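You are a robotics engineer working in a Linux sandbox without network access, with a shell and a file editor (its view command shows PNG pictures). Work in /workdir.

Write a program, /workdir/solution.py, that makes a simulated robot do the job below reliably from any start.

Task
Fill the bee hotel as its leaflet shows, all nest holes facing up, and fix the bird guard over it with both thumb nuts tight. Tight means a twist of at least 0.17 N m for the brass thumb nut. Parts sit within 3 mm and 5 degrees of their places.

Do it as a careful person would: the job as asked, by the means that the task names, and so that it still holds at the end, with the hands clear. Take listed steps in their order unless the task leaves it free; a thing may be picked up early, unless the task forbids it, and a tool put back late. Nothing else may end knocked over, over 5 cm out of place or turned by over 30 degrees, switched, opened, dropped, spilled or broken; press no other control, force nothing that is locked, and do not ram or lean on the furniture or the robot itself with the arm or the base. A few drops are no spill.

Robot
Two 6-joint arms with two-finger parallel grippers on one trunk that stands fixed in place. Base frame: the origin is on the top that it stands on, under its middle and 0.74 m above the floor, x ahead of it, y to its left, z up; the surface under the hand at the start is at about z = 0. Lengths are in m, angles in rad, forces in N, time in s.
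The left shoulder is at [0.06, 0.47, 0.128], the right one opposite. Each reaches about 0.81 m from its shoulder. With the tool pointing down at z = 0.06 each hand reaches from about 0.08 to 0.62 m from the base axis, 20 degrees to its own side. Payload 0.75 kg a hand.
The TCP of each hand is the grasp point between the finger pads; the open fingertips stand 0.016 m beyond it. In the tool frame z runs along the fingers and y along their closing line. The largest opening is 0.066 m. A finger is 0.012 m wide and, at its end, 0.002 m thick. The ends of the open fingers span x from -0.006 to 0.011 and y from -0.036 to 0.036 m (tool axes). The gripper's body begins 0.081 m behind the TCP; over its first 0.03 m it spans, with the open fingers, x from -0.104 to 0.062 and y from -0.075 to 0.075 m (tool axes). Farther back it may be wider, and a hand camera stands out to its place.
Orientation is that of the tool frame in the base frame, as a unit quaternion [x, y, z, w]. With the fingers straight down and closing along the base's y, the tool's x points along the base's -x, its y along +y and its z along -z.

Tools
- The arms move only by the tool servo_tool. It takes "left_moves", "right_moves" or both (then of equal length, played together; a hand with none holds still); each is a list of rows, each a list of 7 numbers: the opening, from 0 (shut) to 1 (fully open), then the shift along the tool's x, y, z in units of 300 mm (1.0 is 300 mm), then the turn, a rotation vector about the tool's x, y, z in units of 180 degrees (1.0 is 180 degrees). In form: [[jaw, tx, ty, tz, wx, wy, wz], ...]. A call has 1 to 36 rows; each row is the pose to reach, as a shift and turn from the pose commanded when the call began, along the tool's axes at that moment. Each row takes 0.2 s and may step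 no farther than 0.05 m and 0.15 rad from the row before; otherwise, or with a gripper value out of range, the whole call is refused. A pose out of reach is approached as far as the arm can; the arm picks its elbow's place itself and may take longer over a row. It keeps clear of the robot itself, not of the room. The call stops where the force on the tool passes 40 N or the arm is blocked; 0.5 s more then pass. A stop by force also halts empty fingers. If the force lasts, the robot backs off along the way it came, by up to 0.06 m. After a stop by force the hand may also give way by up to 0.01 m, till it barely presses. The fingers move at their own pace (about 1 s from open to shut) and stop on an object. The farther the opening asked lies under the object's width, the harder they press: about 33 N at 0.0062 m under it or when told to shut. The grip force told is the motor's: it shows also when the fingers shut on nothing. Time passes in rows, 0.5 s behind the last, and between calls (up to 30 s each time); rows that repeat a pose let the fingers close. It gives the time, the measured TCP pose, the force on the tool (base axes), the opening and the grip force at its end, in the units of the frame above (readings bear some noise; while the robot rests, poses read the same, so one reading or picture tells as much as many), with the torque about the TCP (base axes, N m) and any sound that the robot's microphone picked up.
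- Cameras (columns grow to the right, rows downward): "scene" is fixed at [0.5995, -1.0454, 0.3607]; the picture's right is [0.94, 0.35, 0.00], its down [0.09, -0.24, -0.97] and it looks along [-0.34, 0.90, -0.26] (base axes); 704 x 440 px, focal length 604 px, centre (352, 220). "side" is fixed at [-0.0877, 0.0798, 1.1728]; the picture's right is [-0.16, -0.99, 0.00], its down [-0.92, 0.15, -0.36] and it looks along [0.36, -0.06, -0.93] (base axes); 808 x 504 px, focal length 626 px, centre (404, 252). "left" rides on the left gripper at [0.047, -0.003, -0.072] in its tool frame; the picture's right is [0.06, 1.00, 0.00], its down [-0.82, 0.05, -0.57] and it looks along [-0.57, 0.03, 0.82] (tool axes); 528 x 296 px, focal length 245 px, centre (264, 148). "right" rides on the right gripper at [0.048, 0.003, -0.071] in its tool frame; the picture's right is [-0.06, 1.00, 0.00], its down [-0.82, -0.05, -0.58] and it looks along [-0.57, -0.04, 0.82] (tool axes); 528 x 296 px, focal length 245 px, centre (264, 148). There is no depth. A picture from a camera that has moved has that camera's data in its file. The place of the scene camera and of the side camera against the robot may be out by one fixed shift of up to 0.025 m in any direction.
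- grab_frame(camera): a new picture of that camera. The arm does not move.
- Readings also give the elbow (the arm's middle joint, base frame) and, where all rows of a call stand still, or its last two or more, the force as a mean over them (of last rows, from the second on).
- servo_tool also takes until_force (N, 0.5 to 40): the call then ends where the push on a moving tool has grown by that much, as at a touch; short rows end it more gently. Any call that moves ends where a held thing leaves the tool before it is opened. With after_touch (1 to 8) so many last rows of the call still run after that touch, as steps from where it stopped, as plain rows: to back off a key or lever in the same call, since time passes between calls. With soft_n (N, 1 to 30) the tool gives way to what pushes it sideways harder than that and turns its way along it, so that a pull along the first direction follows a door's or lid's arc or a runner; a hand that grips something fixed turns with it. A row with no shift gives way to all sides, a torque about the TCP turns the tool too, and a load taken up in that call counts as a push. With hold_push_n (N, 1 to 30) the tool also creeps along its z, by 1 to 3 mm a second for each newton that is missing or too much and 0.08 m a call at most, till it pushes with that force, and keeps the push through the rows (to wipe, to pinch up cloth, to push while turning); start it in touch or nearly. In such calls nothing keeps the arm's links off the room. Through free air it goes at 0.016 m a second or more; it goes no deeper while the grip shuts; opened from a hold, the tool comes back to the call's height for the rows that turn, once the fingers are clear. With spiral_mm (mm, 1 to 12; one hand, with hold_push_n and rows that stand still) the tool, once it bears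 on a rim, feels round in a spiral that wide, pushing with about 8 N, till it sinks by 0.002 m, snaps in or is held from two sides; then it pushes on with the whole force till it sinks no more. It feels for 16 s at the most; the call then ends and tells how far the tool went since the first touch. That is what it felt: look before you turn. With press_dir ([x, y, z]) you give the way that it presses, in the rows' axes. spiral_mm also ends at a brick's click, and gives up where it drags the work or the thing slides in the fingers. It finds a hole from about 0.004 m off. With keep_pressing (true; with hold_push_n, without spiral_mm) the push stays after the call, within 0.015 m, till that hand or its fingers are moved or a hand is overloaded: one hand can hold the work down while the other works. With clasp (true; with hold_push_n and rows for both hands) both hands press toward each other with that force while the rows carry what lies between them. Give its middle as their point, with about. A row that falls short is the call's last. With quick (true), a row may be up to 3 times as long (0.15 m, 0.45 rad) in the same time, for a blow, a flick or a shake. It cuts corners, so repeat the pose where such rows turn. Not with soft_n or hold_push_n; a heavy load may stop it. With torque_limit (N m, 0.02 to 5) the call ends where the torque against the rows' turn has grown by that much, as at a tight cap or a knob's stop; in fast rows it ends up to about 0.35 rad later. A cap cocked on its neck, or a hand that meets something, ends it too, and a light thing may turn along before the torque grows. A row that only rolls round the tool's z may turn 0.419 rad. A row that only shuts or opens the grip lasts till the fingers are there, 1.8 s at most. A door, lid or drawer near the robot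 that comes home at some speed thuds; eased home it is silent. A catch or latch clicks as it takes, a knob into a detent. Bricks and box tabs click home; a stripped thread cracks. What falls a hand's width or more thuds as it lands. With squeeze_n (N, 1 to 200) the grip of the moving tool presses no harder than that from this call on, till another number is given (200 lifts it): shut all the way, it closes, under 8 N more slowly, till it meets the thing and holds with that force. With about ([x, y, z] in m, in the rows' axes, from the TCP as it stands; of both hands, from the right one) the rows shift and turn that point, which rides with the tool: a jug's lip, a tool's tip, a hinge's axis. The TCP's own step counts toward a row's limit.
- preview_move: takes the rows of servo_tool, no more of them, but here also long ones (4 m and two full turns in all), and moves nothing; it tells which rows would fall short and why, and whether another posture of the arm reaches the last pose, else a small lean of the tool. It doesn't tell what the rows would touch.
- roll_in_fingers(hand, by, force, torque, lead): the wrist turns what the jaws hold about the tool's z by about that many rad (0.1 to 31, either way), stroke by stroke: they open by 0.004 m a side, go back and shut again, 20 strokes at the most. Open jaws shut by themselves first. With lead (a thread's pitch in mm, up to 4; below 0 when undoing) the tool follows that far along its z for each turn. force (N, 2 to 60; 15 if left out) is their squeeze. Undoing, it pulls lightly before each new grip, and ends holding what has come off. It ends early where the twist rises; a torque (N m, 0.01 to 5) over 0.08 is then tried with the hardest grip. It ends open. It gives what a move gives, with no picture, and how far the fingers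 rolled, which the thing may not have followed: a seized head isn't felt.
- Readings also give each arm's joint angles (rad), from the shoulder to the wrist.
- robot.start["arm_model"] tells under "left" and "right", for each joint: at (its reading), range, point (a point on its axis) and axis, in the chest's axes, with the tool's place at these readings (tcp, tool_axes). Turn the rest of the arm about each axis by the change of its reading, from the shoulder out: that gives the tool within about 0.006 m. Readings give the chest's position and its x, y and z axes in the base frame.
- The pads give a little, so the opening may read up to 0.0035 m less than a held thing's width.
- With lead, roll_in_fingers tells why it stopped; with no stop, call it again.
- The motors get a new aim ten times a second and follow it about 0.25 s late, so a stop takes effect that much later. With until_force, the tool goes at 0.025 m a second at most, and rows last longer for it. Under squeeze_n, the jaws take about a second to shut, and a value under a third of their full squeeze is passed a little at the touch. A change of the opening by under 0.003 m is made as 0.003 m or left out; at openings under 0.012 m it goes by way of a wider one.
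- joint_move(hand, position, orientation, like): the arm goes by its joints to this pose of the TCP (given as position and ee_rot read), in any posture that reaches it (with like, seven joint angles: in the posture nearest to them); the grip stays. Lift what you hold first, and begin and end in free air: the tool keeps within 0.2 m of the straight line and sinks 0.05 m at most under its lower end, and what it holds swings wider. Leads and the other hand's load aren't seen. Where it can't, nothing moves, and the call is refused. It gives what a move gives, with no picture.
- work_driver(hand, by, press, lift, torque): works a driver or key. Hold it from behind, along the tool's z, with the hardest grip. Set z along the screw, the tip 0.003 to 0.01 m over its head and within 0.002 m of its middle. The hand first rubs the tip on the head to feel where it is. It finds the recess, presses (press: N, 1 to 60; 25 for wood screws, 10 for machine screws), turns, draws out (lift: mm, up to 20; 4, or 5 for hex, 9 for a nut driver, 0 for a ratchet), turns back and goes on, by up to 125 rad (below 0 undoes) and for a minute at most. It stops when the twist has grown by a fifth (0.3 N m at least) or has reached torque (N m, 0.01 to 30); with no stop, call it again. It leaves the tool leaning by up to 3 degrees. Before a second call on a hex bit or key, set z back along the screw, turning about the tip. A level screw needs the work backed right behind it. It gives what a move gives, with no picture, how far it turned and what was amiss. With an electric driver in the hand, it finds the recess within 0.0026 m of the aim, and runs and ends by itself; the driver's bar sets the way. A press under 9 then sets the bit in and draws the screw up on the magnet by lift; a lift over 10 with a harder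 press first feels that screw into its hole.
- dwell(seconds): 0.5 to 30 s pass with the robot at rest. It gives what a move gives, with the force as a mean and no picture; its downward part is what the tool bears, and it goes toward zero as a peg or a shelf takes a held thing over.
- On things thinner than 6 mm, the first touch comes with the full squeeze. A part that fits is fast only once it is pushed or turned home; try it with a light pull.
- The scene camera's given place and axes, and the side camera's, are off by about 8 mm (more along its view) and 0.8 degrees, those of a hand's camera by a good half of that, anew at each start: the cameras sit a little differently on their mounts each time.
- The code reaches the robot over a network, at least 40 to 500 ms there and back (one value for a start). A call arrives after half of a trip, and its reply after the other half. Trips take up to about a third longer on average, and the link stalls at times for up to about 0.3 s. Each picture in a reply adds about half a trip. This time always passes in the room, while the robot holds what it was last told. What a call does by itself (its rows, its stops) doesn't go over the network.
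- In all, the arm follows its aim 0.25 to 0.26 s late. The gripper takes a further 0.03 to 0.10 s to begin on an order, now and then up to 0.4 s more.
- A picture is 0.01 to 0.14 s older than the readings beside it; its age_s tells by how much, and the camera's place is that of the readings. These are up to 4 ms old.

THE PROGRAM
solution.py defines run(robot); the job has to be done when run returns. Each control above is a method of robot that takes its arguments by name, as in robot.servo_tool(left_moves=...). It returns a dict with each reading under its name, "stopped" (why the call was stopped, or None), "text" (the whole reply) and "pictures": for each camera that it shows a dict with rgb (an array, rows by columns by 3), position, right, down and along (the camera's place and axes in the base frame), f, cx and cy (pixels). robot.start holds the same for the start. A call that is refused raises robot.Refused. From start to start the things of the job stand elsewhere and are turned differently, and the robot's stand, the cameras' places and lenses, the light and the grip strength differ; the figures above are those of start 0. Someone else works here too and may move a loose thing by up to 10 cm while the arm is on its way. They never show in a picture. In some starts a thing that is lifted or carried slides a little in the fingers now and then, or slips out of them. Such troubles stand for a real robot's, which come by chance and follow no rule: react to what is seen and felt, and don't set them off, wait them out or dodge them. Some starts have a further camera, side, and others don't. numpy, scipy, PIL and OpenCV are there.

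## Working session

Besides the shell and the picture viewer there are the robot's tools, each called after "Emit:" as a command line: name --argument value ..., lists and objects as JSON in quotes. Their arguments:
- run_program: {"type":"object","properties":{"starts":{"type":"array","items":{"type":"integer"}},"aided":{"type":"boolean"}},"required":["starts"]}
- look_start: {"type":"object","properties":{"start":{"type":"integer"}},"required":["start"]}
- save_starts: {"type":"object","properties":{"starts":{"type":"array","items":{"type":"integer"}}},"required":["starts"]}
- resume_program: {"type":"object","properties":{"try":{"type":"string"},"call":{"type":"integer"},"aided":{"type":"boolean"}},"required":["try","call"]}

Start 0 reads:
t: 0.0
left_position: [0.2905, 0.0082, 0.2382]
left_ee_rot: [0.001, 1.0, 0.002, -0.001]
left_wrist_force: [1.3, -2.8, 1.8]
left_ft_torque: [0.08, 0.03, -0.01]
left_finger_gap: 0.0659
left_grasp_force: 0.0
left_joint angles: [1.108, 0.735, 0.0, 0.396, 0.002, 2.014, 1.107]
left_elbow: [0.1699, 0.2501, 0.311]
right_position: [0.3123, -0.2792, 0.3383]
right_ee_rot: [-0.001, 1.0, -0.003, -0.003]
right_wrist_force: [-0.5, 0.7, -0.4]
right_ft_torque: [-0.03, 0.04, -0.01]
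right_finger_gap: 0.0659
right_grasp_force: 0.0
right_joint angles: [0.649, -0.073, 0.0, 1.281, -0.002, 1.941, 0.646]
right_elbow: [0.09, -0.4469, 0.432]
chest position: [0.0001, 0.0, 0.128]
chest axes: [[1.0, -0.0002, 0.0], [0.0002, 1.0, 0.0], [0.0, 0.0, 1.0]]
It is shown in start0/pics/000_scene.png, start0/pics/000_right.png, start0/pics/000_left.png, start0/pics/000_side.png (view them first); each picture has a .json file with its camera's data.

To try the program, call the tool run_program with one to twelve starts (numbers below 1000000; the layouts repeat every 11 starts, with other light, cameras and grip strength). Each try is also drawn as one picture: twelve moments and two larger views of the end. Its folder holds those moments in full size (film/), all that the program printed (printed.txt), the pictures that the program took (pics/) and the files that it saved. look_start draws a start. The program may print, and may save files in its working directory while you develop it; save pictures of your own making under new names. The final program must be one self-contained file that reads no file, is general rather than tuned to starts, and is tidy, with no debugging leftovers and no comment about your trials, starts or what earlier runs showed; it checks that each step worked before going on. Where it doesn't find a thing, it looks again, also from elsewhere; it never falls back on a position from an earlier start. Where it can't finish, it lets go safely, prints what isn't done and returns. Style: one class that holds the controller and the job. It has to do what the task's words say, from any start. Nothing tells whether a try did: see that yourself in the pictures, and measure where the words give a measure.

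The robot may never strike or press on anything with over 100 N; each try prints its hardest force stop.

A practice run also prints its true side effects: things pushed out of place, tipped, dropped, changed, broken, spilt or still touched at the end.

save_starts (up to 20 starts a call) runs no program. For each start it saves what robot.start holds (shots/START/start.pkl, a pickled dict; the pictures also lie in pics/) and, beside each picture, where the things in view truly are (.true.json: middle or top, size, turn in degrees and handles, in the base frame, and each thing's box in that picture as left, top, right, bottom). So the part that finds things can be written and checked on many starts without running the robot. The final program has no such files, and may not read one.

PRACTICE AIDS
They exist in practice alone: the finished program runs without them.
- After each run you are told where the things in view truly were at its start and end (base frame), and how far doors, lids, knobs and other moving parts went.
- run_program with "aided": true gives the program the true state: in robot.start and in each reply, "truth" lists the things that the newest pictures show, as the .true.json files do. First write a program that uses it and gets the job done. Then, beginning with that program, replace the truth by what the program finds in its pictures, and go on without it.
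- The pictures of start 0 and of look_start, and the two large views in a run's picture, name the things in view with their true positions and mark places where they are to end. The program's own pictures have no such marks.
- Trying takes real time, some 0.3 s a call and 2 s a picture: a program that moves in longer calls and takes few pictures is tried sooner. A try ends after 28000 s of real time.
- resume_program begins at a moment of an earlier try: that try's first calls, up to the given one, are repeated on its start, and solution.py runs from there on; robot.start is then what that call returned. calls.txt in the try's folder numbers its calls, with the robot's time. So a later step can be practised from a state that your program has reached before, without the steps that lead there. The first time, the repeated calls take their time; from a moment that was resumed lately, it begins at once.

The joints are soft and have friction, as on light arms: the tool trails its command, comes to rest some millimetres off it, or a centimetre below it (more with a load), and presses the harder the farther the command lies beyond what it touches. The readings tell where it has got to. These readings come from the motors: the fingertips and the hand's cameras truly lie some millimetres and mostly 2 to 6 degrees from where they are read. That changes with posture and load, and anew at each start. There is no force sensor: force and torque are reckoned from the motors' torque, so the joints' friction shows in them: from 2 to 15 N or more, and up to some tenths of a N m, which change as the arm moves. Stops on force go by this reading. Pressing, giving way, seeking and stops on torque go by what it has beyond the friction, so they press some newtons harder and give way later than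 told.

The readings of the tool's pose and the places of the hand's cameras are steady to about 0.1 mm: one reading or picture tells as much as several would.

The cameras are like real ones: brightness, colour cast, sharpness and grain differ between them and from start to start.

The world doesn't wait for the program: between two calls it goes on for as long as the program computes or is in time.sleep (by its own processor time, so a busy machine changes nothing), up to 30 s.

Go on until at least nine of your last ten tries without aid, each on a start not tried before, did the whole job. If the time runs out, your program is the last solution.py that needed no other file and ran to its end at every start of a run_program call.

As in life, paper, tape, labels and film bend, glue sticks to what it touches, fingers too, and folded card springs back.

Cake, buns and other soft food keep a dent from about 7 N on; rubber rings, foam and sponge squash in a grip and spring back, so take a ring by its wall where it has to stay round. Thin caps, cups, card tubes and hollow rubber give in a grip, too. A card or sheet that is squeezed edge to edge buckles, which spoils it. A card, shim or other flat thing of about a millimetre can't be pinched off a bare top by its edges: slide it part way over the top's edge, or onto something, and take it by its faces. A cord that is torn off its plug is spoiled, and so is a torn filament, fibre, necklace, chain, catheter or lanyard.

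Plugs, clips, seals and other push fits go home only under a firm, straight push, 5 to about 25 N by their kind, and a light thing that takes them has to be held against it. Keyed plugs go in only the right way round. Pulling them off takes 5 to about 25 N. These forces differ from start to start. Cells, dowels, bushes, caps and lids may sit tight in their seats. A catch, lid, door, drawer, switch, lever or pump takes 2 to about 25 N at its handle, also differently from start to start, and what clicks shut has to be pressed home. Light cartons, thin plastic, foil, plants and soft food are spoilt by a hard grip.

```bash
cd /workdir; ls -laR . | head -50; for f in start0/pics/*.json; do echo $f; cat $f; echo; done; nproc; free -g; python3 -V; pip list 2>/dev/null
```

```text
.:
total 16
drwxr-xr-x  4 agent agent 4096 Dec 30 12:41 .
drwxr-xr-x 22 root  root  4096 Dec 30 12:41 ..
drwxr-xr-x  2 agent agent 4096 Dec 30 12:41 pics
drwxr-xr-x  3 agent agent 4096 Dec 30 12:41 start0

./pics:
total 8
drwxr-xr-x 2 agent agent 4096 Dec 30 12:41 .
drwxr-xr-x 4 agent agent 4096 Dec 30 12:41 ..

./start0:
total 12
drwxr-xr-x 3 agent agent 4096 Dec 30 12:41 .
drwxr-xr-x 4 agent agent 4096 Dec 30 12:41 ..
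drwxr-xr-x 2 agent agent 4096 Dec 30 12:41 pics

./start0/pics:
total 1556
drwxr-xr-x 2 agent agent   4096 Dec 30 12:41 .
drwxr-xr-x 3 agent agent   4096 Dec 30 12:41 ..
-rw-r--r-- 1 agent agent    197 Jan  1  1970 000_left.json
-rw-r--r-- 1 agent agent 241589 Jan  1  1970 000_left.png
-rw-r--r-- 1 agent agent    200 Jan  1  1970 000_right.json
-rw-r--r-- 1 agent agent 245157 Jan  1  1970 000_right.png
-rw-r--r-- 1 agent agent    198 Jan  1  1970 000_scene.json
-rw-r--r-- 1 agent agent 518175 Jan  1  1970 000_scene.png
-rw-r--r-- 1 agent agent    200 Jan  1  1970 000_side.json
-rw-r--r-- 1 agent agent 557398 Jan  1  1970 000_side.png
start0/pics/000_left.json
{"position": [0.2434, 0.0051, 0.3092], "right": [-0.058, 0.9983, 0.0029], "down": [0.8181, 0.0459, 0.5732], "along": [0.5721, 0.0356, -0.8194], "f": 244.9, "cx": 264.0, "cy": 148.0, "age_s": 0.086}
start0/pics/000_right.json
{"position": [0.2654, -0.2758, 0.4101], "right": [0.0577, 0.9983, -0.0073], "down": [0.8195, -0.0432, 0.5714], "along": [0.5702, -0.039, -0.8206], "f": 244.9, "cx": 264.0, "cy": 148.0, "age_s": 0.069}
start0/pics/000_scene.json
{"position": [0.5995, -1.0454, 0.3607], "right": [0.9366, 0.3504, 0.0], "down": [0.0904, -0.2415, -0.9662], "along": [-0.3385, 0.9049, -0.2579], "f": 604.4, "cx": 352.0, "cy": 220.0, "age_s": 0.099}
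start0/pics/000_side.json
{"position": [-0.0877, 0.0798, 1.1728], "right": [-0.1649, -0.9863, 0.0], "down": [-0.9199, 0.1538, -0.3607], "along": [0.3558, -0.0595, -0.9327], "f": 625.8, "cx": 404.0, "cy": 252.0, "age_s": 0.087}
2
               total        used        free      shared  buff/cache   available
Mem:               3           0           3           0           0           3
Swap:              0           0           0
Python 3.13.15
```

View /workdir/start0/pics/000_scene.png

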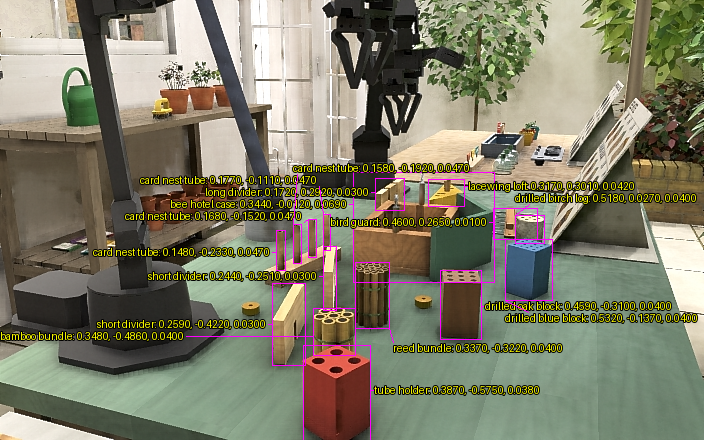

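View /workdir/start0/pics/000_right.png

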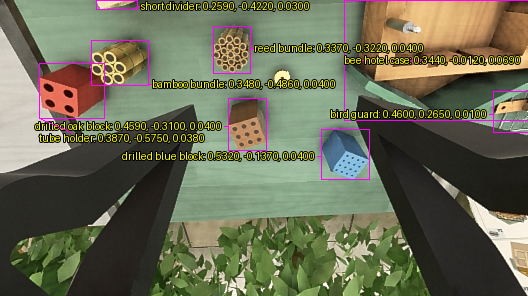

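View /workdir/start0/pics/000_left.png

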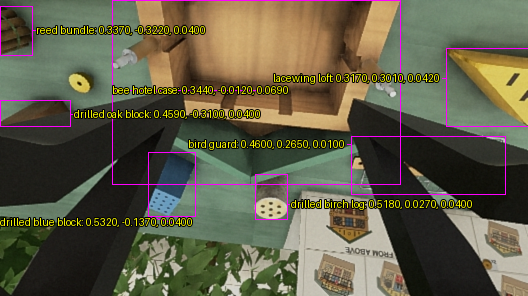

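View /workdir/start0/pics/000_side.png

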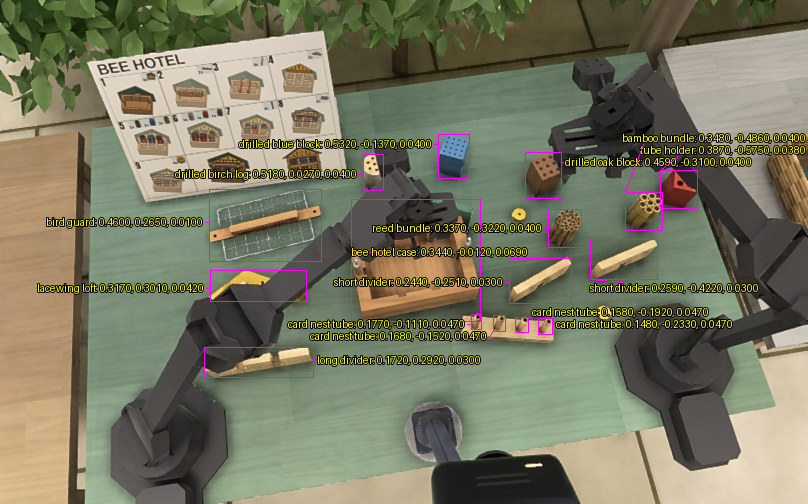

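Emit:
save_starts --starts '[0,1,2,3,4,5,6,7,8,9,10,11,12,13,14,15,16,17,18,19]'

```text
shots/0: start.pkl, pics/000_scene.true.json, pics/000_right.true.json, pics/000_left.true.json, pics/000_side.true.json
shots/1: start.pkl, pics/000_scene.true.json, pics/000_right.true.json, pics/000_left.true.json, pics/000_side.true.json
shots/2: start.pkl, pics/000_scene.true.json, pics/000_right.true.json, pics/000_left.true.json, pics/000_side.true.json
shots/3: start.pkl, pics/000_scene.true.json, pics/000_right.true.json, pics/000_left.true.json, pics/000_side.true.json
shots/4: start.pkl, pics/000_scene.true.json, pics/000_right.true.json, pics/000_left.true.json, pics/000_side.true.json
shots/5: start.pkl, pics/000_scene.true.json, pics/000_right.true.json, pics/000_left.true.json, pics/000_side.true.json
shots/6: start.pkl, pics/000_scene.true.json, pics/000_right.true.json, pics/000_left.true.json, pics/000_side.true.json
shots/7: start.pkl, pics/000_scene.true.json, pics/000_right.true.json, pics/000_left.true.json, pics/000_side.true.json
shots/8: start.pkl, pics/000_scene.true.json, pics/000_right.true.json, pics/000_left.true.json, pics/000_side.true.json
shots/9: start.pkl, pics/000_scene.true.json, pics/000_right.true.json, pics/000_left.true.json, pics/000_side.true.json
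shots/10: start.pkl, pics/000_scene.true.json, pics/000_right.true.json, pics/000_left.true.json, pics/000_side.true.json
shots/11: start.pkl, pics/000_scene.true.json, pics/000_right.true.json, pics/000_left.true.json, pics/000_side.true.json
shots/12: start.pkl, pics/000_scene.true.json, pics/000_right.true.json, pics/000_left.true.json, pics/000_side.true.json
shots/13: start.pkl, pics/000_scene.true.json, pics/000_right.true.json, pics/000_left.true.json, pics/000_side.true.json
shots/14: start.pkl, pics/000_scene.true.json, pics/000_right.true.json, pics/000_left.true.json, pics/000_side.true.json
shots/15: start.pkl, pics/000_scene.true.json, pics/000_right.true.json, pics/000_left.true.json, pics/000_side.true.json
shots/16: start.pkl, pics/000_scene.true.json, pics/000_right.true.json, pics/000_left.true.json, pics/000_side.true.json
shots/17: start.pkl, pics/000_scene.true.json, pics/000_right.true.json, pics/000_left.true.json, pics/000_side.true.json
shots/18: start.pkl, pics/000_scene.true.json, pics/000_right.true.json, pics/000_left.true.json, pics/000_side.true.json
shots/19: start.pkl, pics/000_scene.true.json, pics/000_right.true.json, pics/000_left.true.json, pics/000_side.true.json
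```

```bash
cd /workdir; ls -R shots/0; cat shots/0/pics/000_side.true.json; echo; python3 -c "
import pickle
d=pickle.load(open('shots/0/start.pkl','rb'))
for k,v in d.items():
    if k=='pictures':
        for c,p in v.items(): print(c,{a:(b.shape if a=='rgb' else b) for a,b in p.items()})
    else: print(k,':',v)
"; python3 -c "import cv2,scipy,numpy,PIL;print(cv2.__version__,scipy.__version__,numpy.__version__,PIL.__version__)"; which gcc cc g++; python3 -c "import matplotlib"; python3 -c "import numba"
```

```text
shots/0:
pics
start.pkl

shots/0/pics:
000_left.json
000_left.png
000_left.true.json
000_right.json
000_right.png
000_right.true.json
000_scene.json
000_scene.png
000_scene.true.json
000_side.json
000_side.png
000_side.true.json
{"time_s": 0.0, "things": [{"name": "bee hotel case", "centre": [0.344, -0.012, 0.069], "size": [0.268, 0.228, 0.137], "yaw": -88.0, "tilt": 0, "foot_top_z": [0.0, 0.137], "box": [351, 199, 480, 321]}, {"name": "long divider", "centre": [0.172, 0.292, 0.03], "size": [0.187, 0.014, 0.06], "yaw": -90.0, "tilt": 0, "foot_top_z": [0.0, 0.06], "box": [204, 347, 313, 377]}, {"name": "short divider", "centre": [0.244, -0.251, 0.03], "size": [0.123, 0.014, 0.06], "yaw": -69.0, "tilt": 0, "foot_top_z": [0.0, 0.06], "box": [509, 258, 571, 303]}, {"name": "short divider", "centre": [0.259, -0.422, 0.03], "size": [0.123, 0.014, 0.06], "yaw": -76.0, "tilt": 0, "foot_top_z": [0.0, 0.06], "box": [590, 239, 657, 279]}, {"name": "drilled oak block", "centre": [0.459, -0.31, 0.04], "size": [0.048, 0.048, 0.08], "yaw": -75.0, "tilt": 0, "foot_top_z": [0.0, 0.08], "box": [525, 152, 561, 198]}, {"name": "tube holder", "centre": [0.387, -0.575, 0.038], "size": [0.048, 0.048, 0.076], "yaw": 67.0, "tilt": 0, "foot_top_z": [0.0, 0.076], "box": [660, 170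, 697, 208]}, {"name": "drilled birch log", "centre": [0.518, 0.027, 0.04], "size": [0.048, 0.048, 0.08], "yaw": 8.0, "tilt": 0, "foot_top_z": [0.0, 0.08], "box": [363, 154, 383, 190]}, {"name": "bamboo bundle", "centre": [0.348, -0.486, 0.04], "size": [0.047, 0.047, 0.08], "yaw": -88.0, "tilt": 0, "foot_top_z": [0.0, 0.08], "box": [625, 192, 662, 230]}, {"name": "drilled blue block", "centre": [0.532, -0.137, 0.04], "size": [0.048, 0.048, 0.08], "yaw": -26.0, "tilt": 0, "foot_top_z": [0.0, 0.08], "box": [438, 134, 469, 178]}, {"name": "reed bundle", "centre": [0.337, -0.322, 0.04], "size": [0.047, 0.047, 0.08], "yaw": -1.0, "tilt": 0, "foot_top_z": [0.0, 0.08], "box": [548, 209, 581, 247]}, {"name": "card nest tube", "centre": [0.177, -0.111, 0.047], "size": [0.012, 0.012, 0.084], "yaw": -103.0, "tilt": 0, "foot_top_z": [0.005, 0.089], "box": [471, 314, 481, 329]}, {"name": "card nest tube", "centre": [0.168, -0.152, 0.047], "size": [0.012, 0.012, 0.084], "yaw": -103.0, "tilt": 0, "foot_top_z": [0.005, 0.089], "box": [493, 315, 505, 331]}, {"name": "card nest tube", "centre": [0.158, -0.192, 0.047], "size": [0.012, 0.012, 0.084], "yaw": -103.0, "tilt": 0, "foot_top_z": [0.005, 0.089], "box": [515, 317, 528, 332]}, {"name": "card nest tube", "centre": [0.148, -0.233, 0.047], "size": [0.012, 0.012, 0.084], "yaw": -103.0, "tilt": 0, "foot_top_z": [0.005, 0.089], "box": [538, 318, 552, 334]}, {"name": "lacewing loft", "centre": [0.317, 0.301, 0.042], "size": [0.201, 0.061, 0.083], "yaw": -89.0, "tilt": 0, "foot_top_z": [0.0, 0.083], "box": [210, 270, 306, 301]}, {"name": "bird guard", "centre": [0.46, 0.265, 0.01], "size": [0.228, 0.12, 0.02], "yaw": -84.0, "tilt": 0, "foot_top_z": [0.0, 0.02], "box": [209, 189, 321, 261]}]}
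stopped : None
text : t: 0.0
left_position: [0.2905, 0.0082, 0.2382]
left_ee_rot: [0.001, 1.0, 0.002, -0.001]
left_wrist_force: [1.3, -2.8, 1.8]
left_ft_torque: [0.08, 0.03, -0.01]
left_finger_gap: 0.0659
left_grasp_force: 0.0
left_joint angles: [1.108, 0.735, 0.0, 0.396, 0.002, 2.014, 1.107]
left_elbow: [0.1699, 0.2501, 0.311]
right_position: [0.3123, -0.2792, 0.3383]
right_ee_rot: [-0.001, 1.0, -0.003, -0.003]
right_wrist_force: [-0.5, 0.7, -0.4]
right_ft_torque: [-0.03, 0.04, -0.01]
right_finger_gap: 0.0659
right_grasp_force: 0.0
right_joint angles: [0.649, -0.073, 0.0, 1.281, -0.002, 1.941, 0.646]
right_elbow: [0.09, -0.4469, 0.432]
chest position: [0.0001, 0.0, 0.128]
chest axes: [[1.0, -0.0002, 0.0], [0.0002, 1.0, 0.0], [0.0, 0.0, 1.0]]
t : 0.0
left_position : [0.2905, 0.0082, 0.2382]
left_ee_rot : [0.001, 1.0, 0.002, -0.001]
left_wrist_force : [1.3, -2.8, 1.8]
left_ft_torque : [0.08, 0.03, -0.01]
left_finger_gap : 0.0659
left_grasp_force : 0.0
left_joint angles : [1.108, 0.735, 0.0, 0.396, 0.002, 2.014, 1.107]
left_elbow : [0.1699, 0.2501, 0.311]
right_position : [0.3123, -0.2792, 0.3383]
right_ee_rot : [-0.001, 1.0, -0.003, -0.003]
right_wrist_force : [-0.5, 0.7, -0.4]
right_ft_torque : [-0.03, 0.04, -0.01]
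right_finger_gap : 0.0659
right_grasp_force : 0.0
right_joint angles : [0.649, -0.073, 0.0, 1.281, -0.002, 1.941, 0.646]
right_elbow : [0.09, -0.4469, 0.432]
chest position : [0.0001, 0.0, 0.128]
chest axes : [[1.0, -0.0002, 0.0], [0.0002, 1.0, 0.0], [0.0, 0.0, 1.0]]
scene {'position': array([ 0.5995, -1.0454,  0.3607]), 'right': array([0.9366, 0.3504, 0.    ]), 'down': array([ 0.0904, -0.2415, -0.9662]), 'along': array([-0.3385,  0.9049, -0.2579]), 'f': 604.4, 'cx': 352.0, 'cy': 220.0, 'age_s': 0.099, 'rgb': (440, 704, 3)}
right {'position': array([ 0.2654, -0.2758,  0.4101]), 'right': array([ 0.0577,  0.9983, -0.0073]), 'down': array([ 0.8195, -0.0432,  0.5714]), 'along': array([ 0.5702, -0.039 , -0.8206]), 'f': 244.9, 'cx': 264.0, 'cy': 148.0, 'age_s': 0.069, 'rgb': (296, 528, 3)}
left {'position': array([0.2434, 0.0051, 0.3092]), 'right': array([-0.058 ,  0.9983,  0.0029]), 'down': array([0.8181, 0.0459, 0.5732]), 'along': array([ 0.5721,  0.0356, -0.8194]), 'f': 244.9, 'cx': 264.0, 'cy': 148.0, 'age_s': 0.086, 'rgb': (296, 528, 3)}
side {'position': array([-0.0877,  0.0798,  1.1728]), 'right': array([-0.1649, -0.9863,  0.    ]), 'down': array([-0.9199,  0.1538, -0.3607]), 'along': array([ 0.3558, -0.0595, -0.9327]), 'f': 625.8, 'cx': 404.0, 'cy': 252.0, 'age_s': 0.087, 'rgb': (504, 808, 3)}
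arm_model : {'left': {'at': [1.10759, 0.73531, 0.0, 0.39654, 0.0014, 2.01428, 1.10584], 'range': [[-3.05433, 3.05433], [-1.81514, 1.22173], [0.0, 0.0], [0.03491, 3.10669], [-3.05433, 3.05433], [-1.8326, 2.19911], [-3.05433, 3.05433]], 'point': [[0.06, 0.47, -0.048], [0.06, 0.47, 0.0], [0.06, 0.47, 0.0], [0.1696, 0.2504, 0.1826], [0.2505, 0.0885, 0.2676], [0.291, 0.0075, 0.3101], [0.2906, 0.0079, 0.2053]], 'axis': [[0.0, 0.0, -1.0], [0.8947, 0.4468, 0.0], [0.0, 0.0, 0.0], [0.8947, 0.4468, 0.0], [-0.4044, 0.8099, -0.425], [0.8949, 0.4462, -0.0012], [0.0032, -0.0036, 1.0]], 'slides': [False, False, False, False, False, False, False], 'tcp': [0.2904, 0.0082, 0.1103], 'tool_axes': [[-1.0, 0.0016, 0.0024], [0.0016, 1.0, 0.0036], [-0.0024, 0.0036, -1.0]]}, 'right': {'at': [0.64909, -0.07243, 0.0, 1.28037, -0.00157, 1.94168, 0.64595], 'range': [[-3.05433, 3.05433], [-1.81514, 1.22173], [0.0, 0.0], [0.03491, 3.10669], [-3.05433, 3.05433], [-1.8326, 2.19911], [-3.05433, 3.05433]], 'point': [[0.06, -0.47, -0.048], [0.06, -0.47, 0.0], [0.06, -0.47, 0.0], [0.09, -0.4472, 0.3036], [0.239, -0.3342, 0.3745], [0.3134, -0.2777, 0.41], [0.3129, -0.2783, 0.3053]], 'axis': [[0.0, 0.0, 1.0], [-0.6045, 0.7966, 0.0], [0.0, 0.0, 0.0], [-0.6045, 0.7966, 0.0], [0.7447, 0.5652, 0.3549], [-0.604, 0.797, -0.0015], [-0.0055, -0.0061, -1.0]], 'slides': [False, False, False, False, False, False, False], 'tcp': [0.3124, -0.2789, 0.2103], 'tool_axes': [[-1.0, -0.0019, 0.0047], [-0.0019, 1.0, -0.0061], [-0.0047, -0.0061, -1.0]]}}
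4.12.0 1.16.1 2.3.5 12.3.0which: no gcc in (/usr/local/sbin:/usr/local/bin:/usr/sbin:/usr/bin:/sbin:/bin)
which: no cc in (/usr/local/sbin:/usr/local/bin:/usr/sbin:/usr/bin:/sbin:/bin)
which: no g++ in (/usr/local/sbin:/usr/local/bin:/usr/sbin:/usr/bin:/sbin:/bin)
Traceback (most recent call last):
  File "<string>", line 1, in <module>
    import matplotlib
ModuleNotFoundError: No module named 'matplotlib'
Traceback (most recent call last):
  File "<string>", line 1, in <module>
    import numba
ModuleNotFoundError: No module named 'numba'
```

```bash
cd /workdir; mkdir -p v; cat > mont.py <<'E'
import sys,cv2,numpy as np
def mont(files,cols,out,scale=1.0,labels=True):
    ims=[cv2.imread(f) if isinstance(f,str) else f for f in files]
    ims=[cv2.resize(i,None,fx=scale,fy=scale,interpolation=cv2.INTER_CUBIC if scale>1 else cv2.INTER_AREA) for i in ims if i is not None]
    h=max(i.shape[0] for i in ims);w=max(i.shape[1] for i in ims)
    rows=(len(ims)+cols-1)//cols
    M=np.zeros((rows*h,cols*w,3),np.uint8)
    for k,i in enumerate(ims):
        M[(k//cols)*h:(k//cols)*h+i.shape[0],(k%cols)*w:(k%cols)*w+i.shape[1]]=i
        if labels:
            t=files[k].split('/')[-1][:-4] if isinstance(files[k],str) else str(k)
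            cv2.putText(M,t,((k%cols)*w+3,(k//cols)*h+14),0,0.45,(255,0,255),1)
    cv2.imwrite(out,M)
if __name__=='__main__':
    mont(sys.argv[4:],int(sys.argv[2]),sys.argv[1],float(sys.argv[3]))
E
python3 - <<'E'
import pickle,json,cv2
for s in range(20):
    d=pickle.load(open(f'shots/{s}/start.pkl','rb'))
    print(s,list(d['pictures']),d['left_position'],d['right_position'],d['arm_model']['left']['point'][1],d['chest position'],[ (c,p['f'],p['rgb'].shape, p['position'].round(2).tolist()) for c,p in d['pictures'].items() if c in('scene','side')],d['pictures']['left']['f'])
im=cv2.imread('shots/0/pics/000_side.png')
cv2.imwrite('v/a.png',cv2.resize(im,None,fx=2,fy=2,interpolation=cv2.INTER_CUBIC))
cv2.imwrite('v/b.png',cv2.resize(im[20:210,80:360],None,fx=5,fy=5,interpolation=cv2.INTER_CUBIC))
E
```

```text
0 ['scene', 'right', 'left', 'side'] [0.2905, 0.0082, 0.2382] [0.3123, -0.2792, 0.3383] [0.06, 0.47, 0.0] [0.0001, 0.0, 0.128] [('scene', 604.4, (440, 704, 3), [0.6, -1.05, 0.36]), ('side', 625.8, (504, 808, 3), [-0.09, 0.08, 1.17])] 244.9
1 ['scene', 'right', 'left', 'side'] [0.3382, 0.1061, 0.2377] [0.3071, -0.1767, 0.2392] [0.06, 0.47, 0.0] [-0.0, -0.0001, 0.128] [('scene', 604.4, (440, 704, 3), [-0.35, -0.6, 0.48]), ('side', 623.5, (504, 808, 3), [0.01, -0.04, 1.12])] 244.9
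2 ['scene', 'right', 'left', 'side'] [0.3499, 0.0597, 0.2362] [0.3063, -0.1778, 0.2384] [0.06, 0.47, 0.0] [0.0, 0.0, 0.1279] [('scene', 530.4, (440, 704, 3), [0.29, 1.04, 0.36]), ('side', 692.4, (504, 808, 3), [-0.19, -0.12, 1.43])] 244.9
3 ['scene', 'right', 'left', 'side'] [0.2845, 0.0589, 0.2855] [0.327, -0.2614, 0.2628] [0.06, 0.47, 0.0] [0.0, 0.0001, 0.1281] [('scene', 491.4, (440, 704, 3), [0.17, 0.92, 0.54]), ('side', 614.0, (504, 808, 3), [-0.03, 0.03, 1.09])] 244.9
4 ['scene', 'right', 'left', 'side'] [0.3422, 0.0917, 0.2384] [0.4012, -0.2828, 0.2389] [0.06, 0.47, 0.0] [0.0, 0.0001, 0.1281] [('scene', 604.4, (440, 704, 3), [-0.85, 1.21, 0.63]), ('side', 551.8, (504, 808, 3), [0.03, 0.01, 1.12])] 244.9
5 ['scene', 'right', 'left', 'side'] [0.3959, 0.4694, 0.2046] [0.2506, -0.3354, 0.3539] [0.06, 0.47, 0.0] [-0.0002, -0.0001, 0.128] [('scene', 562.7, (440, 704, 3), [0.0, 0.85, 0.48]), ('side', 601.0, (504, 808, 3), [0.07, 0.13, 1.11])] 244.9
6 ['scene', 'right', 'left', 'side'] [0.2897, 0.0167, 0.2374] [0.3101, -0.2813, 0.2819] [0.06, 0.47, 0.0] [-0.0001, 0.0, 0.1279] [('scene', 549.3, (440, 704, 3), [0.18, 0.87, 0.46]), ('side', 692.4, (504, 808, 3), [-0.07, -0.02, 1.44])] 244.9
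7 ['scene', 'right', 'left', 'side'] [0.3492, 0.0619, 0.2358] [0.3853, -0.3355, 0.2384] [0.06, 0.47, 0.0] [-0.0, 0.0001, 0.128] [('scene', 484.4, (440, 704, 3), [0.26, 0.89, 0.54]), ('side', 531.2, (504, 808, 3), [0.11, -0.07, 1.1])] 244.9
8 ['scene', 'right', 'left', 'side'] [0.3503, 0.0553, 0.2356] [0.3598, -0.2928, 0.2691] [0.06, 0.47, 0.0] [-0.0001, -0.0001, 0.1279] [('scene', 534.4, (440, 704, 3), [0.42, -0.9, 0.39]), ('side', 692.4, (504, 808, 3), [-0.31, 0.82, 1.48])] 244.9
9 ['scene', 'right', 'left', 'side'] [0.396, 0.4705, 0.2358] [0.3606, -0.3788, 0.2403] [0.06, 0.47, 0.0] [-0.0, -0.0, 0.1281] [('scene', 488.5, (440, 704, 3), [-0.29, 0.69, 0.47]), ('side', 492.4, (504, 808, 3), [0.13, 0.06, 1.13])] 244.9
10 ['scene', 'right', 'left', 'side'] [0.396, 0.4698, 0.2045] [0.3021, -0.3492, 0.3521] [0.06, 0.47, 0.0] [0.0, -0.0, 0.1279] [('scene', 604.4, (440, 704, 3), [-0.05, -0.04, 1.18]), ('side', 549.5, (504, 808, 3), [0.53, -0.06, 1.18])] 244.9
11 ['scene', 'right', 'left', 'side'] [0.3971, 0.4696, 0.2763] [0.3047, -0.2872, 0.2806] [0.06, 0.47, 0.0] [0.0001, 0.0001, 0.1279] [('scene', 567.0, (440, 704, 3), [-0.39, 0.67, 0.54]), ('side', 622.9, (504, 808, 3), [-0.06, 0.1, 1.17])] 244.9
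12 ['scene', 'right', 'left', 'side'] [0.3444, 0.0856, 0.2369] [0.3718, -0.2881, 0.2728] [0.06, 0.47, 0.0] [0.0001, -0.0, 0.1281] [('scene', 604.4, (440, 704, 3), [0.01, 1.26, 0.63]), ('side', 640.9, (504, 808, 3), [-0.06, -0.03, 1.09])] 244.9
13 ['scene', 'right', 'left', 'side'] [0.289, 0.0295, 0.2365] [0.3079, -0.1758, 0.2385] [0.06, 0.47, 0.0] [-0.0001, -0.0001, 0.128] [('scene', 503.2, (440, 704, 3), [0.2, 1.02, 0.45]), ('side', 692.4, (504, 808, 3), [-0.08, 0.36, 1.45])] 244.9
14 ['scene', 'right', 'left', 'side'] [0.3519, 0.0433, 0.2364] [0.2703, -0.2295, 0.3235] [0.06, 0.47, 0.0] [-0.0, -0.0002, 0.1281] [('scene', 543.3, (440, 704, 3), [0.08, 0.94, 0.39]), ('side', 692.4, (504, 808, 3), [-0.16, 0.19, 1.41])] 244.9
15 ['scene', 'right', 'left', 'side'] [0.3467, 0.0737, 0.2385] [0.3007, -0.1883, 0.2809] [0.06, 0.47, 0.0] [-0.0, -0.0001, 0.1279] [('scene', 564.1, (440, 704, 3), [0.15, 0.95, 0.43]), ('side', 692.4, (504, 808, 3), [0.08, -0.1, 1.49])] 244.9
16 ['scene', 'right', 'left', 'side'] [0.3968, 0.4695, 0.2941] [0.3791, -0.4385, 0.2988] [0.06, 0.47, 0.0] [0.0001, -0.0001, 0.1279] [('scene', 575.9, (440, 704, 3), [0.25, 0.93, 0.42]), ('side', 518.8, (504, 808, 3), [0.26, -0.03, 1.15])] 244.9
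17 ['scene', 'right', 'left', 'side'] [0.2901, 0.0122, 0.2374] [0.3223, -0.267, 0.2941] [0.06, 0.47, 0.0] [-0.0, 0.0, 0.1281] [('scene', 604.4, (440, 704, 3), [-0.28, -0.65, 0.57]), ('side', 535.2, (504, 808, 3), [0.05, 0.04, 1.1])] 244.9
18 ['scene', 'right', 'left', 'side'] [0.397, 0.4696, 0.2978] [0.2798, -0.2177, 0.3044] [0.06, 0.47, 0.0] [-0.0002, -0.0003, 0.128] [('scene', 514.8, (440, 704, 3), [0.14, 0.88, 0.52]), ('side', 591.5, (504, 808, 3), [0.6, 0.06, 1.09])] 244.9
19 ['scene', 'right', 'left', 'side'] [0.3972, 0.4707, 0.282] [0.3892, -0.3701, 0.287] [0.06, 0.47, 0.0] [-0.0001, -0.0001, 0.1281] [('scene', 544.2, (440, 704, 3), [-0.18, 0.71, 0.44]), ('side', 503.8, (504, 808, 3), [0.06, -0.04, 1.07])] 244.9
```

View /workdir/v/a.png

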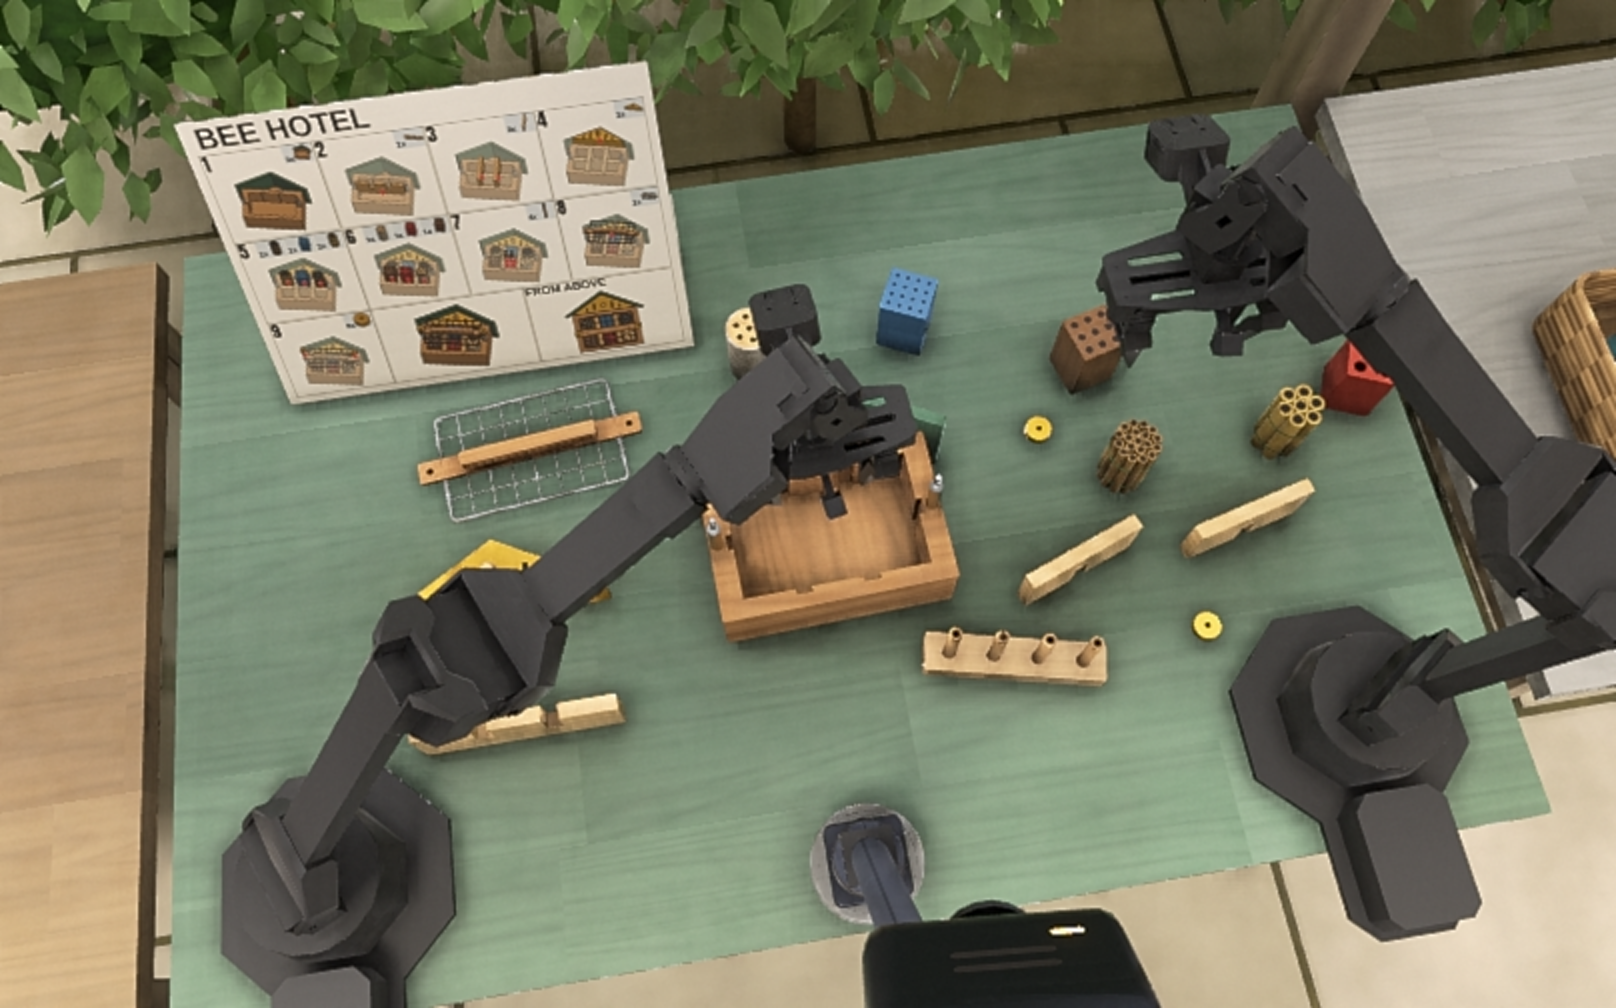

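View /workdir/v/b.png

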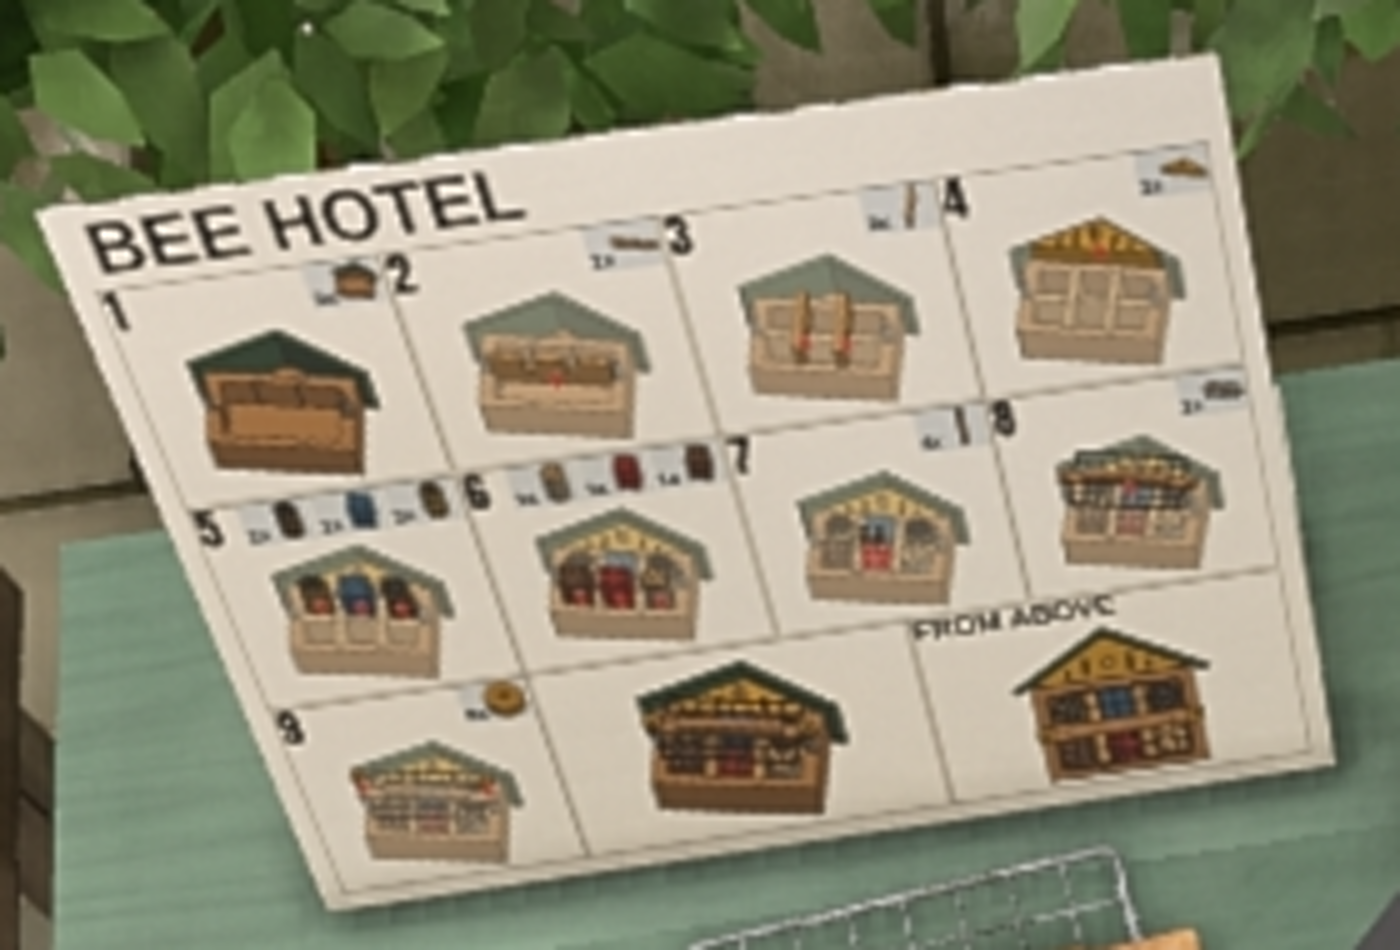

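```bash
cd /workdir; python3 - <<'E'
from mont import mont
mont([f'shots/{s}/pics/000_side.png' for s in range(1,5)],2,'v/a.png')
mont([f'shots/{s}/pics/000_side.png' for s in range(5,11)],2,'v/b.png')
import json
for s in range(20):
    T={}
    for c in ('side','scene','left','right'):
        for t in json.load(open(f'shots/{s}/pics/000_{c}.true.json'))['things']:
            T[(t['name'],tuple(t['centre']))]=t
    if s<13:
      print(s,'; '.join(f"{t['name'].replace('drilled ','').replace('card nest ','').replace(' divider','').replace(' block','').replace(' bundle','').replace('bee hotel ','').replace('lacewing ','').replace('bird ','')} {t['centre'][0]:.2f},{t['centre'][1]:.2f},{t['yaw']:.0f}" for t in T.values()))
    print('   ',s,sorted({(t['name'][:14],tuple(t['size'])) for t in T.values()}) if s in(0,1,2,3) else sorted({tuple(t['size']) for t in T.values()}).__len__(), {t['tilt'] for t in T.values()})
E
```

```text
0 case 0.34,-0.01,-88; long 0.17,0.29,-90; short 0.24,-0.25,-69; short 0.26,-0.42,-76; oak 0.46,-0.31,-75; tube holder 0.39,-0.57,67; birch log 0.52,0.03,8; bamboo 0.35,-0.49,-88; blue 0.53,-0.14,-26; reed 0.34,-0.32,-1; tube 0.18,-0.11,-103; tube 0.17,-0.15,-103; tube 0.16,-0.19,-103; tube 0.15,-0.23,-103; loft 0.32,0.30,-89; guard 0.46,0.27,-84
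    0 [('bamboo bundle', (0.047, 0.047, 0.08)), ('bee hotel case', (0.268, 0.228, 0.137)), ('bird guard', (0.228, 0.12, 0.02)), ('card nest tube', (0.012, 0.012, 0.084)), ('drilled birch ', (0.048, 0.048, 0.08)), ('drilled blue b', (0.048, 0.048, 0.08)), ('drilled oak bl', (0.048, 0.048, 0.08)), ('lacewing loft', (0.201, 0.061, 0.083)), ('long divider', (0.187, 0.014, 0.06)), ('reed bundle', (0.047, 0.047, 0.08)), ('short divider', (0.123, 0.014, 0.06)), ('tube holder', (0.048, 0.048, 0.076))] {0}
1 case 0.25,0.12,180; long 0.23,0.37,-81; short 0.36,-0.15,-92; short 0.27,-0.31,-127; oak 0.63,-0.20,-6; tube holder 0.46,-0.42,155; birch log 0.47,0.05,-83; bamboo 0.53,-0.19,-74; blue 0.43,-0.08,27; reed 0.47,-0.29,62; tube 0.27,-0.04,-93; tube 0.26,-0.08,-93; tube 0.26,-0.12,-93; tube 0.26,-0.16,-93; loft 0.33,0.41,-92; guard 0.45,0.38,-85
    1 [('bamboo bundle', (0.047, 0.047, 0.08)), ('bee hotel case', (0.268, 0.228, 0.137)), ('bird guard', (0.228, 0.12, 0.02)), ('card nest tube', (0.012, 0.012, 0.084)), ('drilled birch ', (0.048, 0.048, 0.08)), ('drilled blue b', (0.048, 0.048, 0.08)), ('drilled oak bl', (0.048, 0.048, 0.08)), ('lacewing loft', (0.201, 0.061, 0.083)), ('long divider', (0.187, 0.014, 0.06)), ('reed bundle', (0.047, 0.047, 0.08)), ('short divider', (0.123, 0.014, 0.06)), ('tube holder', (0.048, 0.048, 0.076))] {0}
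2 case 0.36,0.12,-91; long 0.22,0.37,-90; short 0.40,-0.12,-88; short 0.37,-0.27,-85; oak 0.57,-0.12,5; tube holder 0.46,-0.27,-43; birch log 0.44,-0.41,52; bamboo 0.56,0.10,19; blue 0.20,0.01,-109; reed 0.55,-0.34,76; tube 0.27,-0.11,-98; tube 0.27,-0.15,-98; tube 0.26,-0.20,-98; tube 0.26,-0.24,-98; loft 0.11,0.23,125; guard 0.37,0.46,113
    2 [('bamboo bundle', (0.047, 0.047, 0.08)), ('bee hotel case', (0.268, 0.228, 0.137)), ('bird guard', (0.228, 0.12, 0.02)), ('card nest tube', (0.012, 0.012, 0.084)), ('drilled birch ', (0.048, 0.048, 0.08)), ('drilled blue b', (0.048, 0.048, 0.08)), ('drilled oak bl', (0.048, 0.048, 0.08)), ('lacewing loft', (0.201, 0.061, 0.083)), ('long divider', (0.187, 0.014, 0.06)), ('reed bundle', (0.047, 0.047, 0.08)), ('short divider', (0.123, 0.014, 0.06)), ('tube holder', (0.048, 0.048, 0.076))] {0}
3 case 0.36,0.11,-91; long 0.27,0.35,-111; short 0.37,-0.14,-89; short 0.32,-0.29,-89; oak 0.39,-0.45,92; tube holder 0.55,-0.38,178; birch log 0.37,-0.34,11; bamboo 0.46,-0.17,147; blue 0.57,-0.18,-125; reed 0.10,-0.25,124; tube 0.27,-0.11,-99; tube 0.26,-0.16,-99; tube 0.26,-0.20,-99; tube 0.25,-0.24,-99; loft 0.16,0.19,98; guard 0.41,0.41,-98
    3 [('bamboo bundle', (0.047, 0.047, 0.08)), ('bee hotel case', (0.268, 0.228, 0.137)), ('bird guard', (0.228, 0.12, 0.02)), ('card nest tube', (0.012, 0.012, 0.084)), ('drilled birch ', (0.048, 0.048, 0.08)), ('drilled blue b', (0.048, 0.048, 0.08)), ('drilled oak bl', (0.048, 0.048, 0.08)), ('lacewing loft', (0.201, 0.061, 0.083)), ('long divider', (0.187, 0.014, 0.06)), ('reed bundle', (0.047, 0.047, 0.08)), ('short divider', (0.123, 0.014, 0.06)), ('tube holder', (0.048, 0.048, 0.076))] {0}
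4 case 0.35,0.09,-7; long 0.21,0.38,-74; short 0.37,-0.13,-80; short 0.33,-0.20,-90; oak 0.43,-0.14,36; tube holder 0.47,-0.45,8; birch log 0.62,-0.20,-22; bamboo 0.14,-0.09,-132; blue 0.62,0.06,-21; reed 0.47,-0.29,114; tube 0.24,-0.14,-80; tube 0.24,-0.18,-80; tube 0.25,-0.23,-80; tube 0.26,-0.27,-80; loft 0.33,0.34,-85; guard 0.45,0.39,-90
    4 9 {0}
5 case 0.27,0.05,6; long 0.25,0.34,-85; short 0.41,-0.17,-122; short 0.34,-0.32,-72; oak 0.23,-0.37,-5; tube holder 0.49,-0.13,28; birch log 0.67,-0.13,-141; bamboo 0.46,0.10,85; blue 0.39,-0.46,180; reed 0.53,-0.32,-10; tube 0.27,-0.17,-92; tube 0.27,-0.21,-92; tube 0.27,-0.25,-92; tube 0.27,-0.29,-92; loft 0.33,0.30,-95; guard 0.45,0.31,-91
    5 9 {0}
6 case 0.36,0.04,-176; long 0.21,0.28,-68; short 0.38,-0.20,-81; short 0.29,-0.41,-85; oak 0.47,-0.21,-27; tube holder 0.60,-0.10,18; birch log 0.57,-0.01,17; bamboo 0.12,-0.17,62; blue 0.65,-0.26,35; reed 0.39,-0.47,-25; tube 0.25,-0.16,-96; tube 0.24,-0.20,-96; tube 0.24,-0.24,-96; tube 0.23,-0.28,-96; loft 0.34,0.31,-87; guard 0.46,0.31,88
    6 9 {0}
7 case 0.36,0.07,-84; long 0.26,0.37,-89; short 0.35,-0.22,-89; short 0.32,-0.36,-90; oak 0.63,-0.30,-108; tube holder 0.41,-0.22,-165; birch log 0.41,-0.13,16; bamboo 0.11,-0.07,139; blue 0.61,-0.14,-70; reed 0.54,-0.34,164; tube 0.23,-0.16,-70; tube 0.24,-0.20,-70; tube 0.26,-0.24,-70; tube 0.27,-0.28,-70; loft 0.15,0.13,-82; guard 0.38,0.36,98
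    7 9 {0}
8 case 0.36,0.01,-90; long 0.19,0.16,-94; short 0.31,-0.21,-92; short 0.34,-0.40,-114; oak 0.63,-0.18,-152; tube holder 0.68,-0.31,43; birch log 0.10,-0.14,0; bamboo 0.46,-0.33,74; blue 0.53,-0.14,167; reed 0.54,-0.35,89; tube 0.25,-0.20,-85; tube 0.25,-0.24,-85; tube 0.26,-0.28,-85; tube 0.26,-0.32,-85; loft 0.10,0.17,93; guard 0.40,0.32,116
    8 9 {0}
9 case 0.33,0.06,-176; long 0.12,0.24,-112; short 0.41,-0.16,-116; short 0.32,-0.39,-92; oak 0.27,-0.39,88; tube holder 0.39,-0.33,87; birch log 0.53,-0.25,-161; bamboo 0.52,-0.35,77; blue 0.68,-0.25,-98; reed 0.22,-0.44,-175; tube 0.26,-0.16,-85; tube 0.26,-0.20,-85; tube 0.26,-0.24,-85; tube 0.27,-0.28,-85; loft 0.33,0.32,-88; guard 0.45,0.36,-95
    9 9 {0}
10 case 0.35,-0.01,95; long 0.15,0.23,-105; short 0.32,-0.23,-90; short 0.32,-0.40,-96; oak 0.57,-0.27,-19; tube holder 0.25,-0.54,125; birch log 0.15,-0.17,91; bamboo 0.21,-0.41,144; blue 0.13,-0.09,-171; reed 0.39,-0.40,-138; tube 0.23,-0.22,-78; tube 0.24,-0.26,-78; tube 0.25,-0.30,-78; tube 0.26,-0.34,-78; loft 0.33,0.32,-93; guard 0.45,0.27,-89
    10 9 {0}
11 case 0.34,-0.01,-88; long 0.17,0.29,-90; short 0.24,-0.25,-69; short 0.26,-0.42,-76; oak 0.46,-0.31,-75; tube holder 0.39,-0.57,67; birch log 0.52,0.03,8; bamboo 0.35,-0.49,-88; blue 0.53,-0.14,-26; reed 0.34,-0.32,-1; tube 0.18,-0.11,-103; tube 0.17,-0.15,-103; tube 0.16,-0.19,-103; tube 0.15,-0.23,-103; loft 0.32,0.30,-89; guard 0.46,0.27,-84
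    11 9 {0}
12 case 0.25,0.12,180; long 0.23,0.37,-81; short 0.36,-0.15,-92; short 0.27,-0.31,-127; oak 0.63,-0.20,-6; tube holder 0.46,-0.42,155; birch log 0.47,0.05,-83; bamboo 0.53,-0.19,-74; blue 0.43,-0.08,27; reed 0.47,-0.29,62; tube 0.27,-0.04,-93; tube 0.26,-0.08,-93; tube 0.26,-0.12,-93; tube 0.26,-0.16,-93; loft 0.33,0.41,-92; guard 0.45,0.38,-85
    12 9 {0}
    13 9 {0}
    14 9 {0}
    15 9 {0}
    16 9 {0}
    17 9 {0}
    18 9 {0}
    19 9 {0}
```

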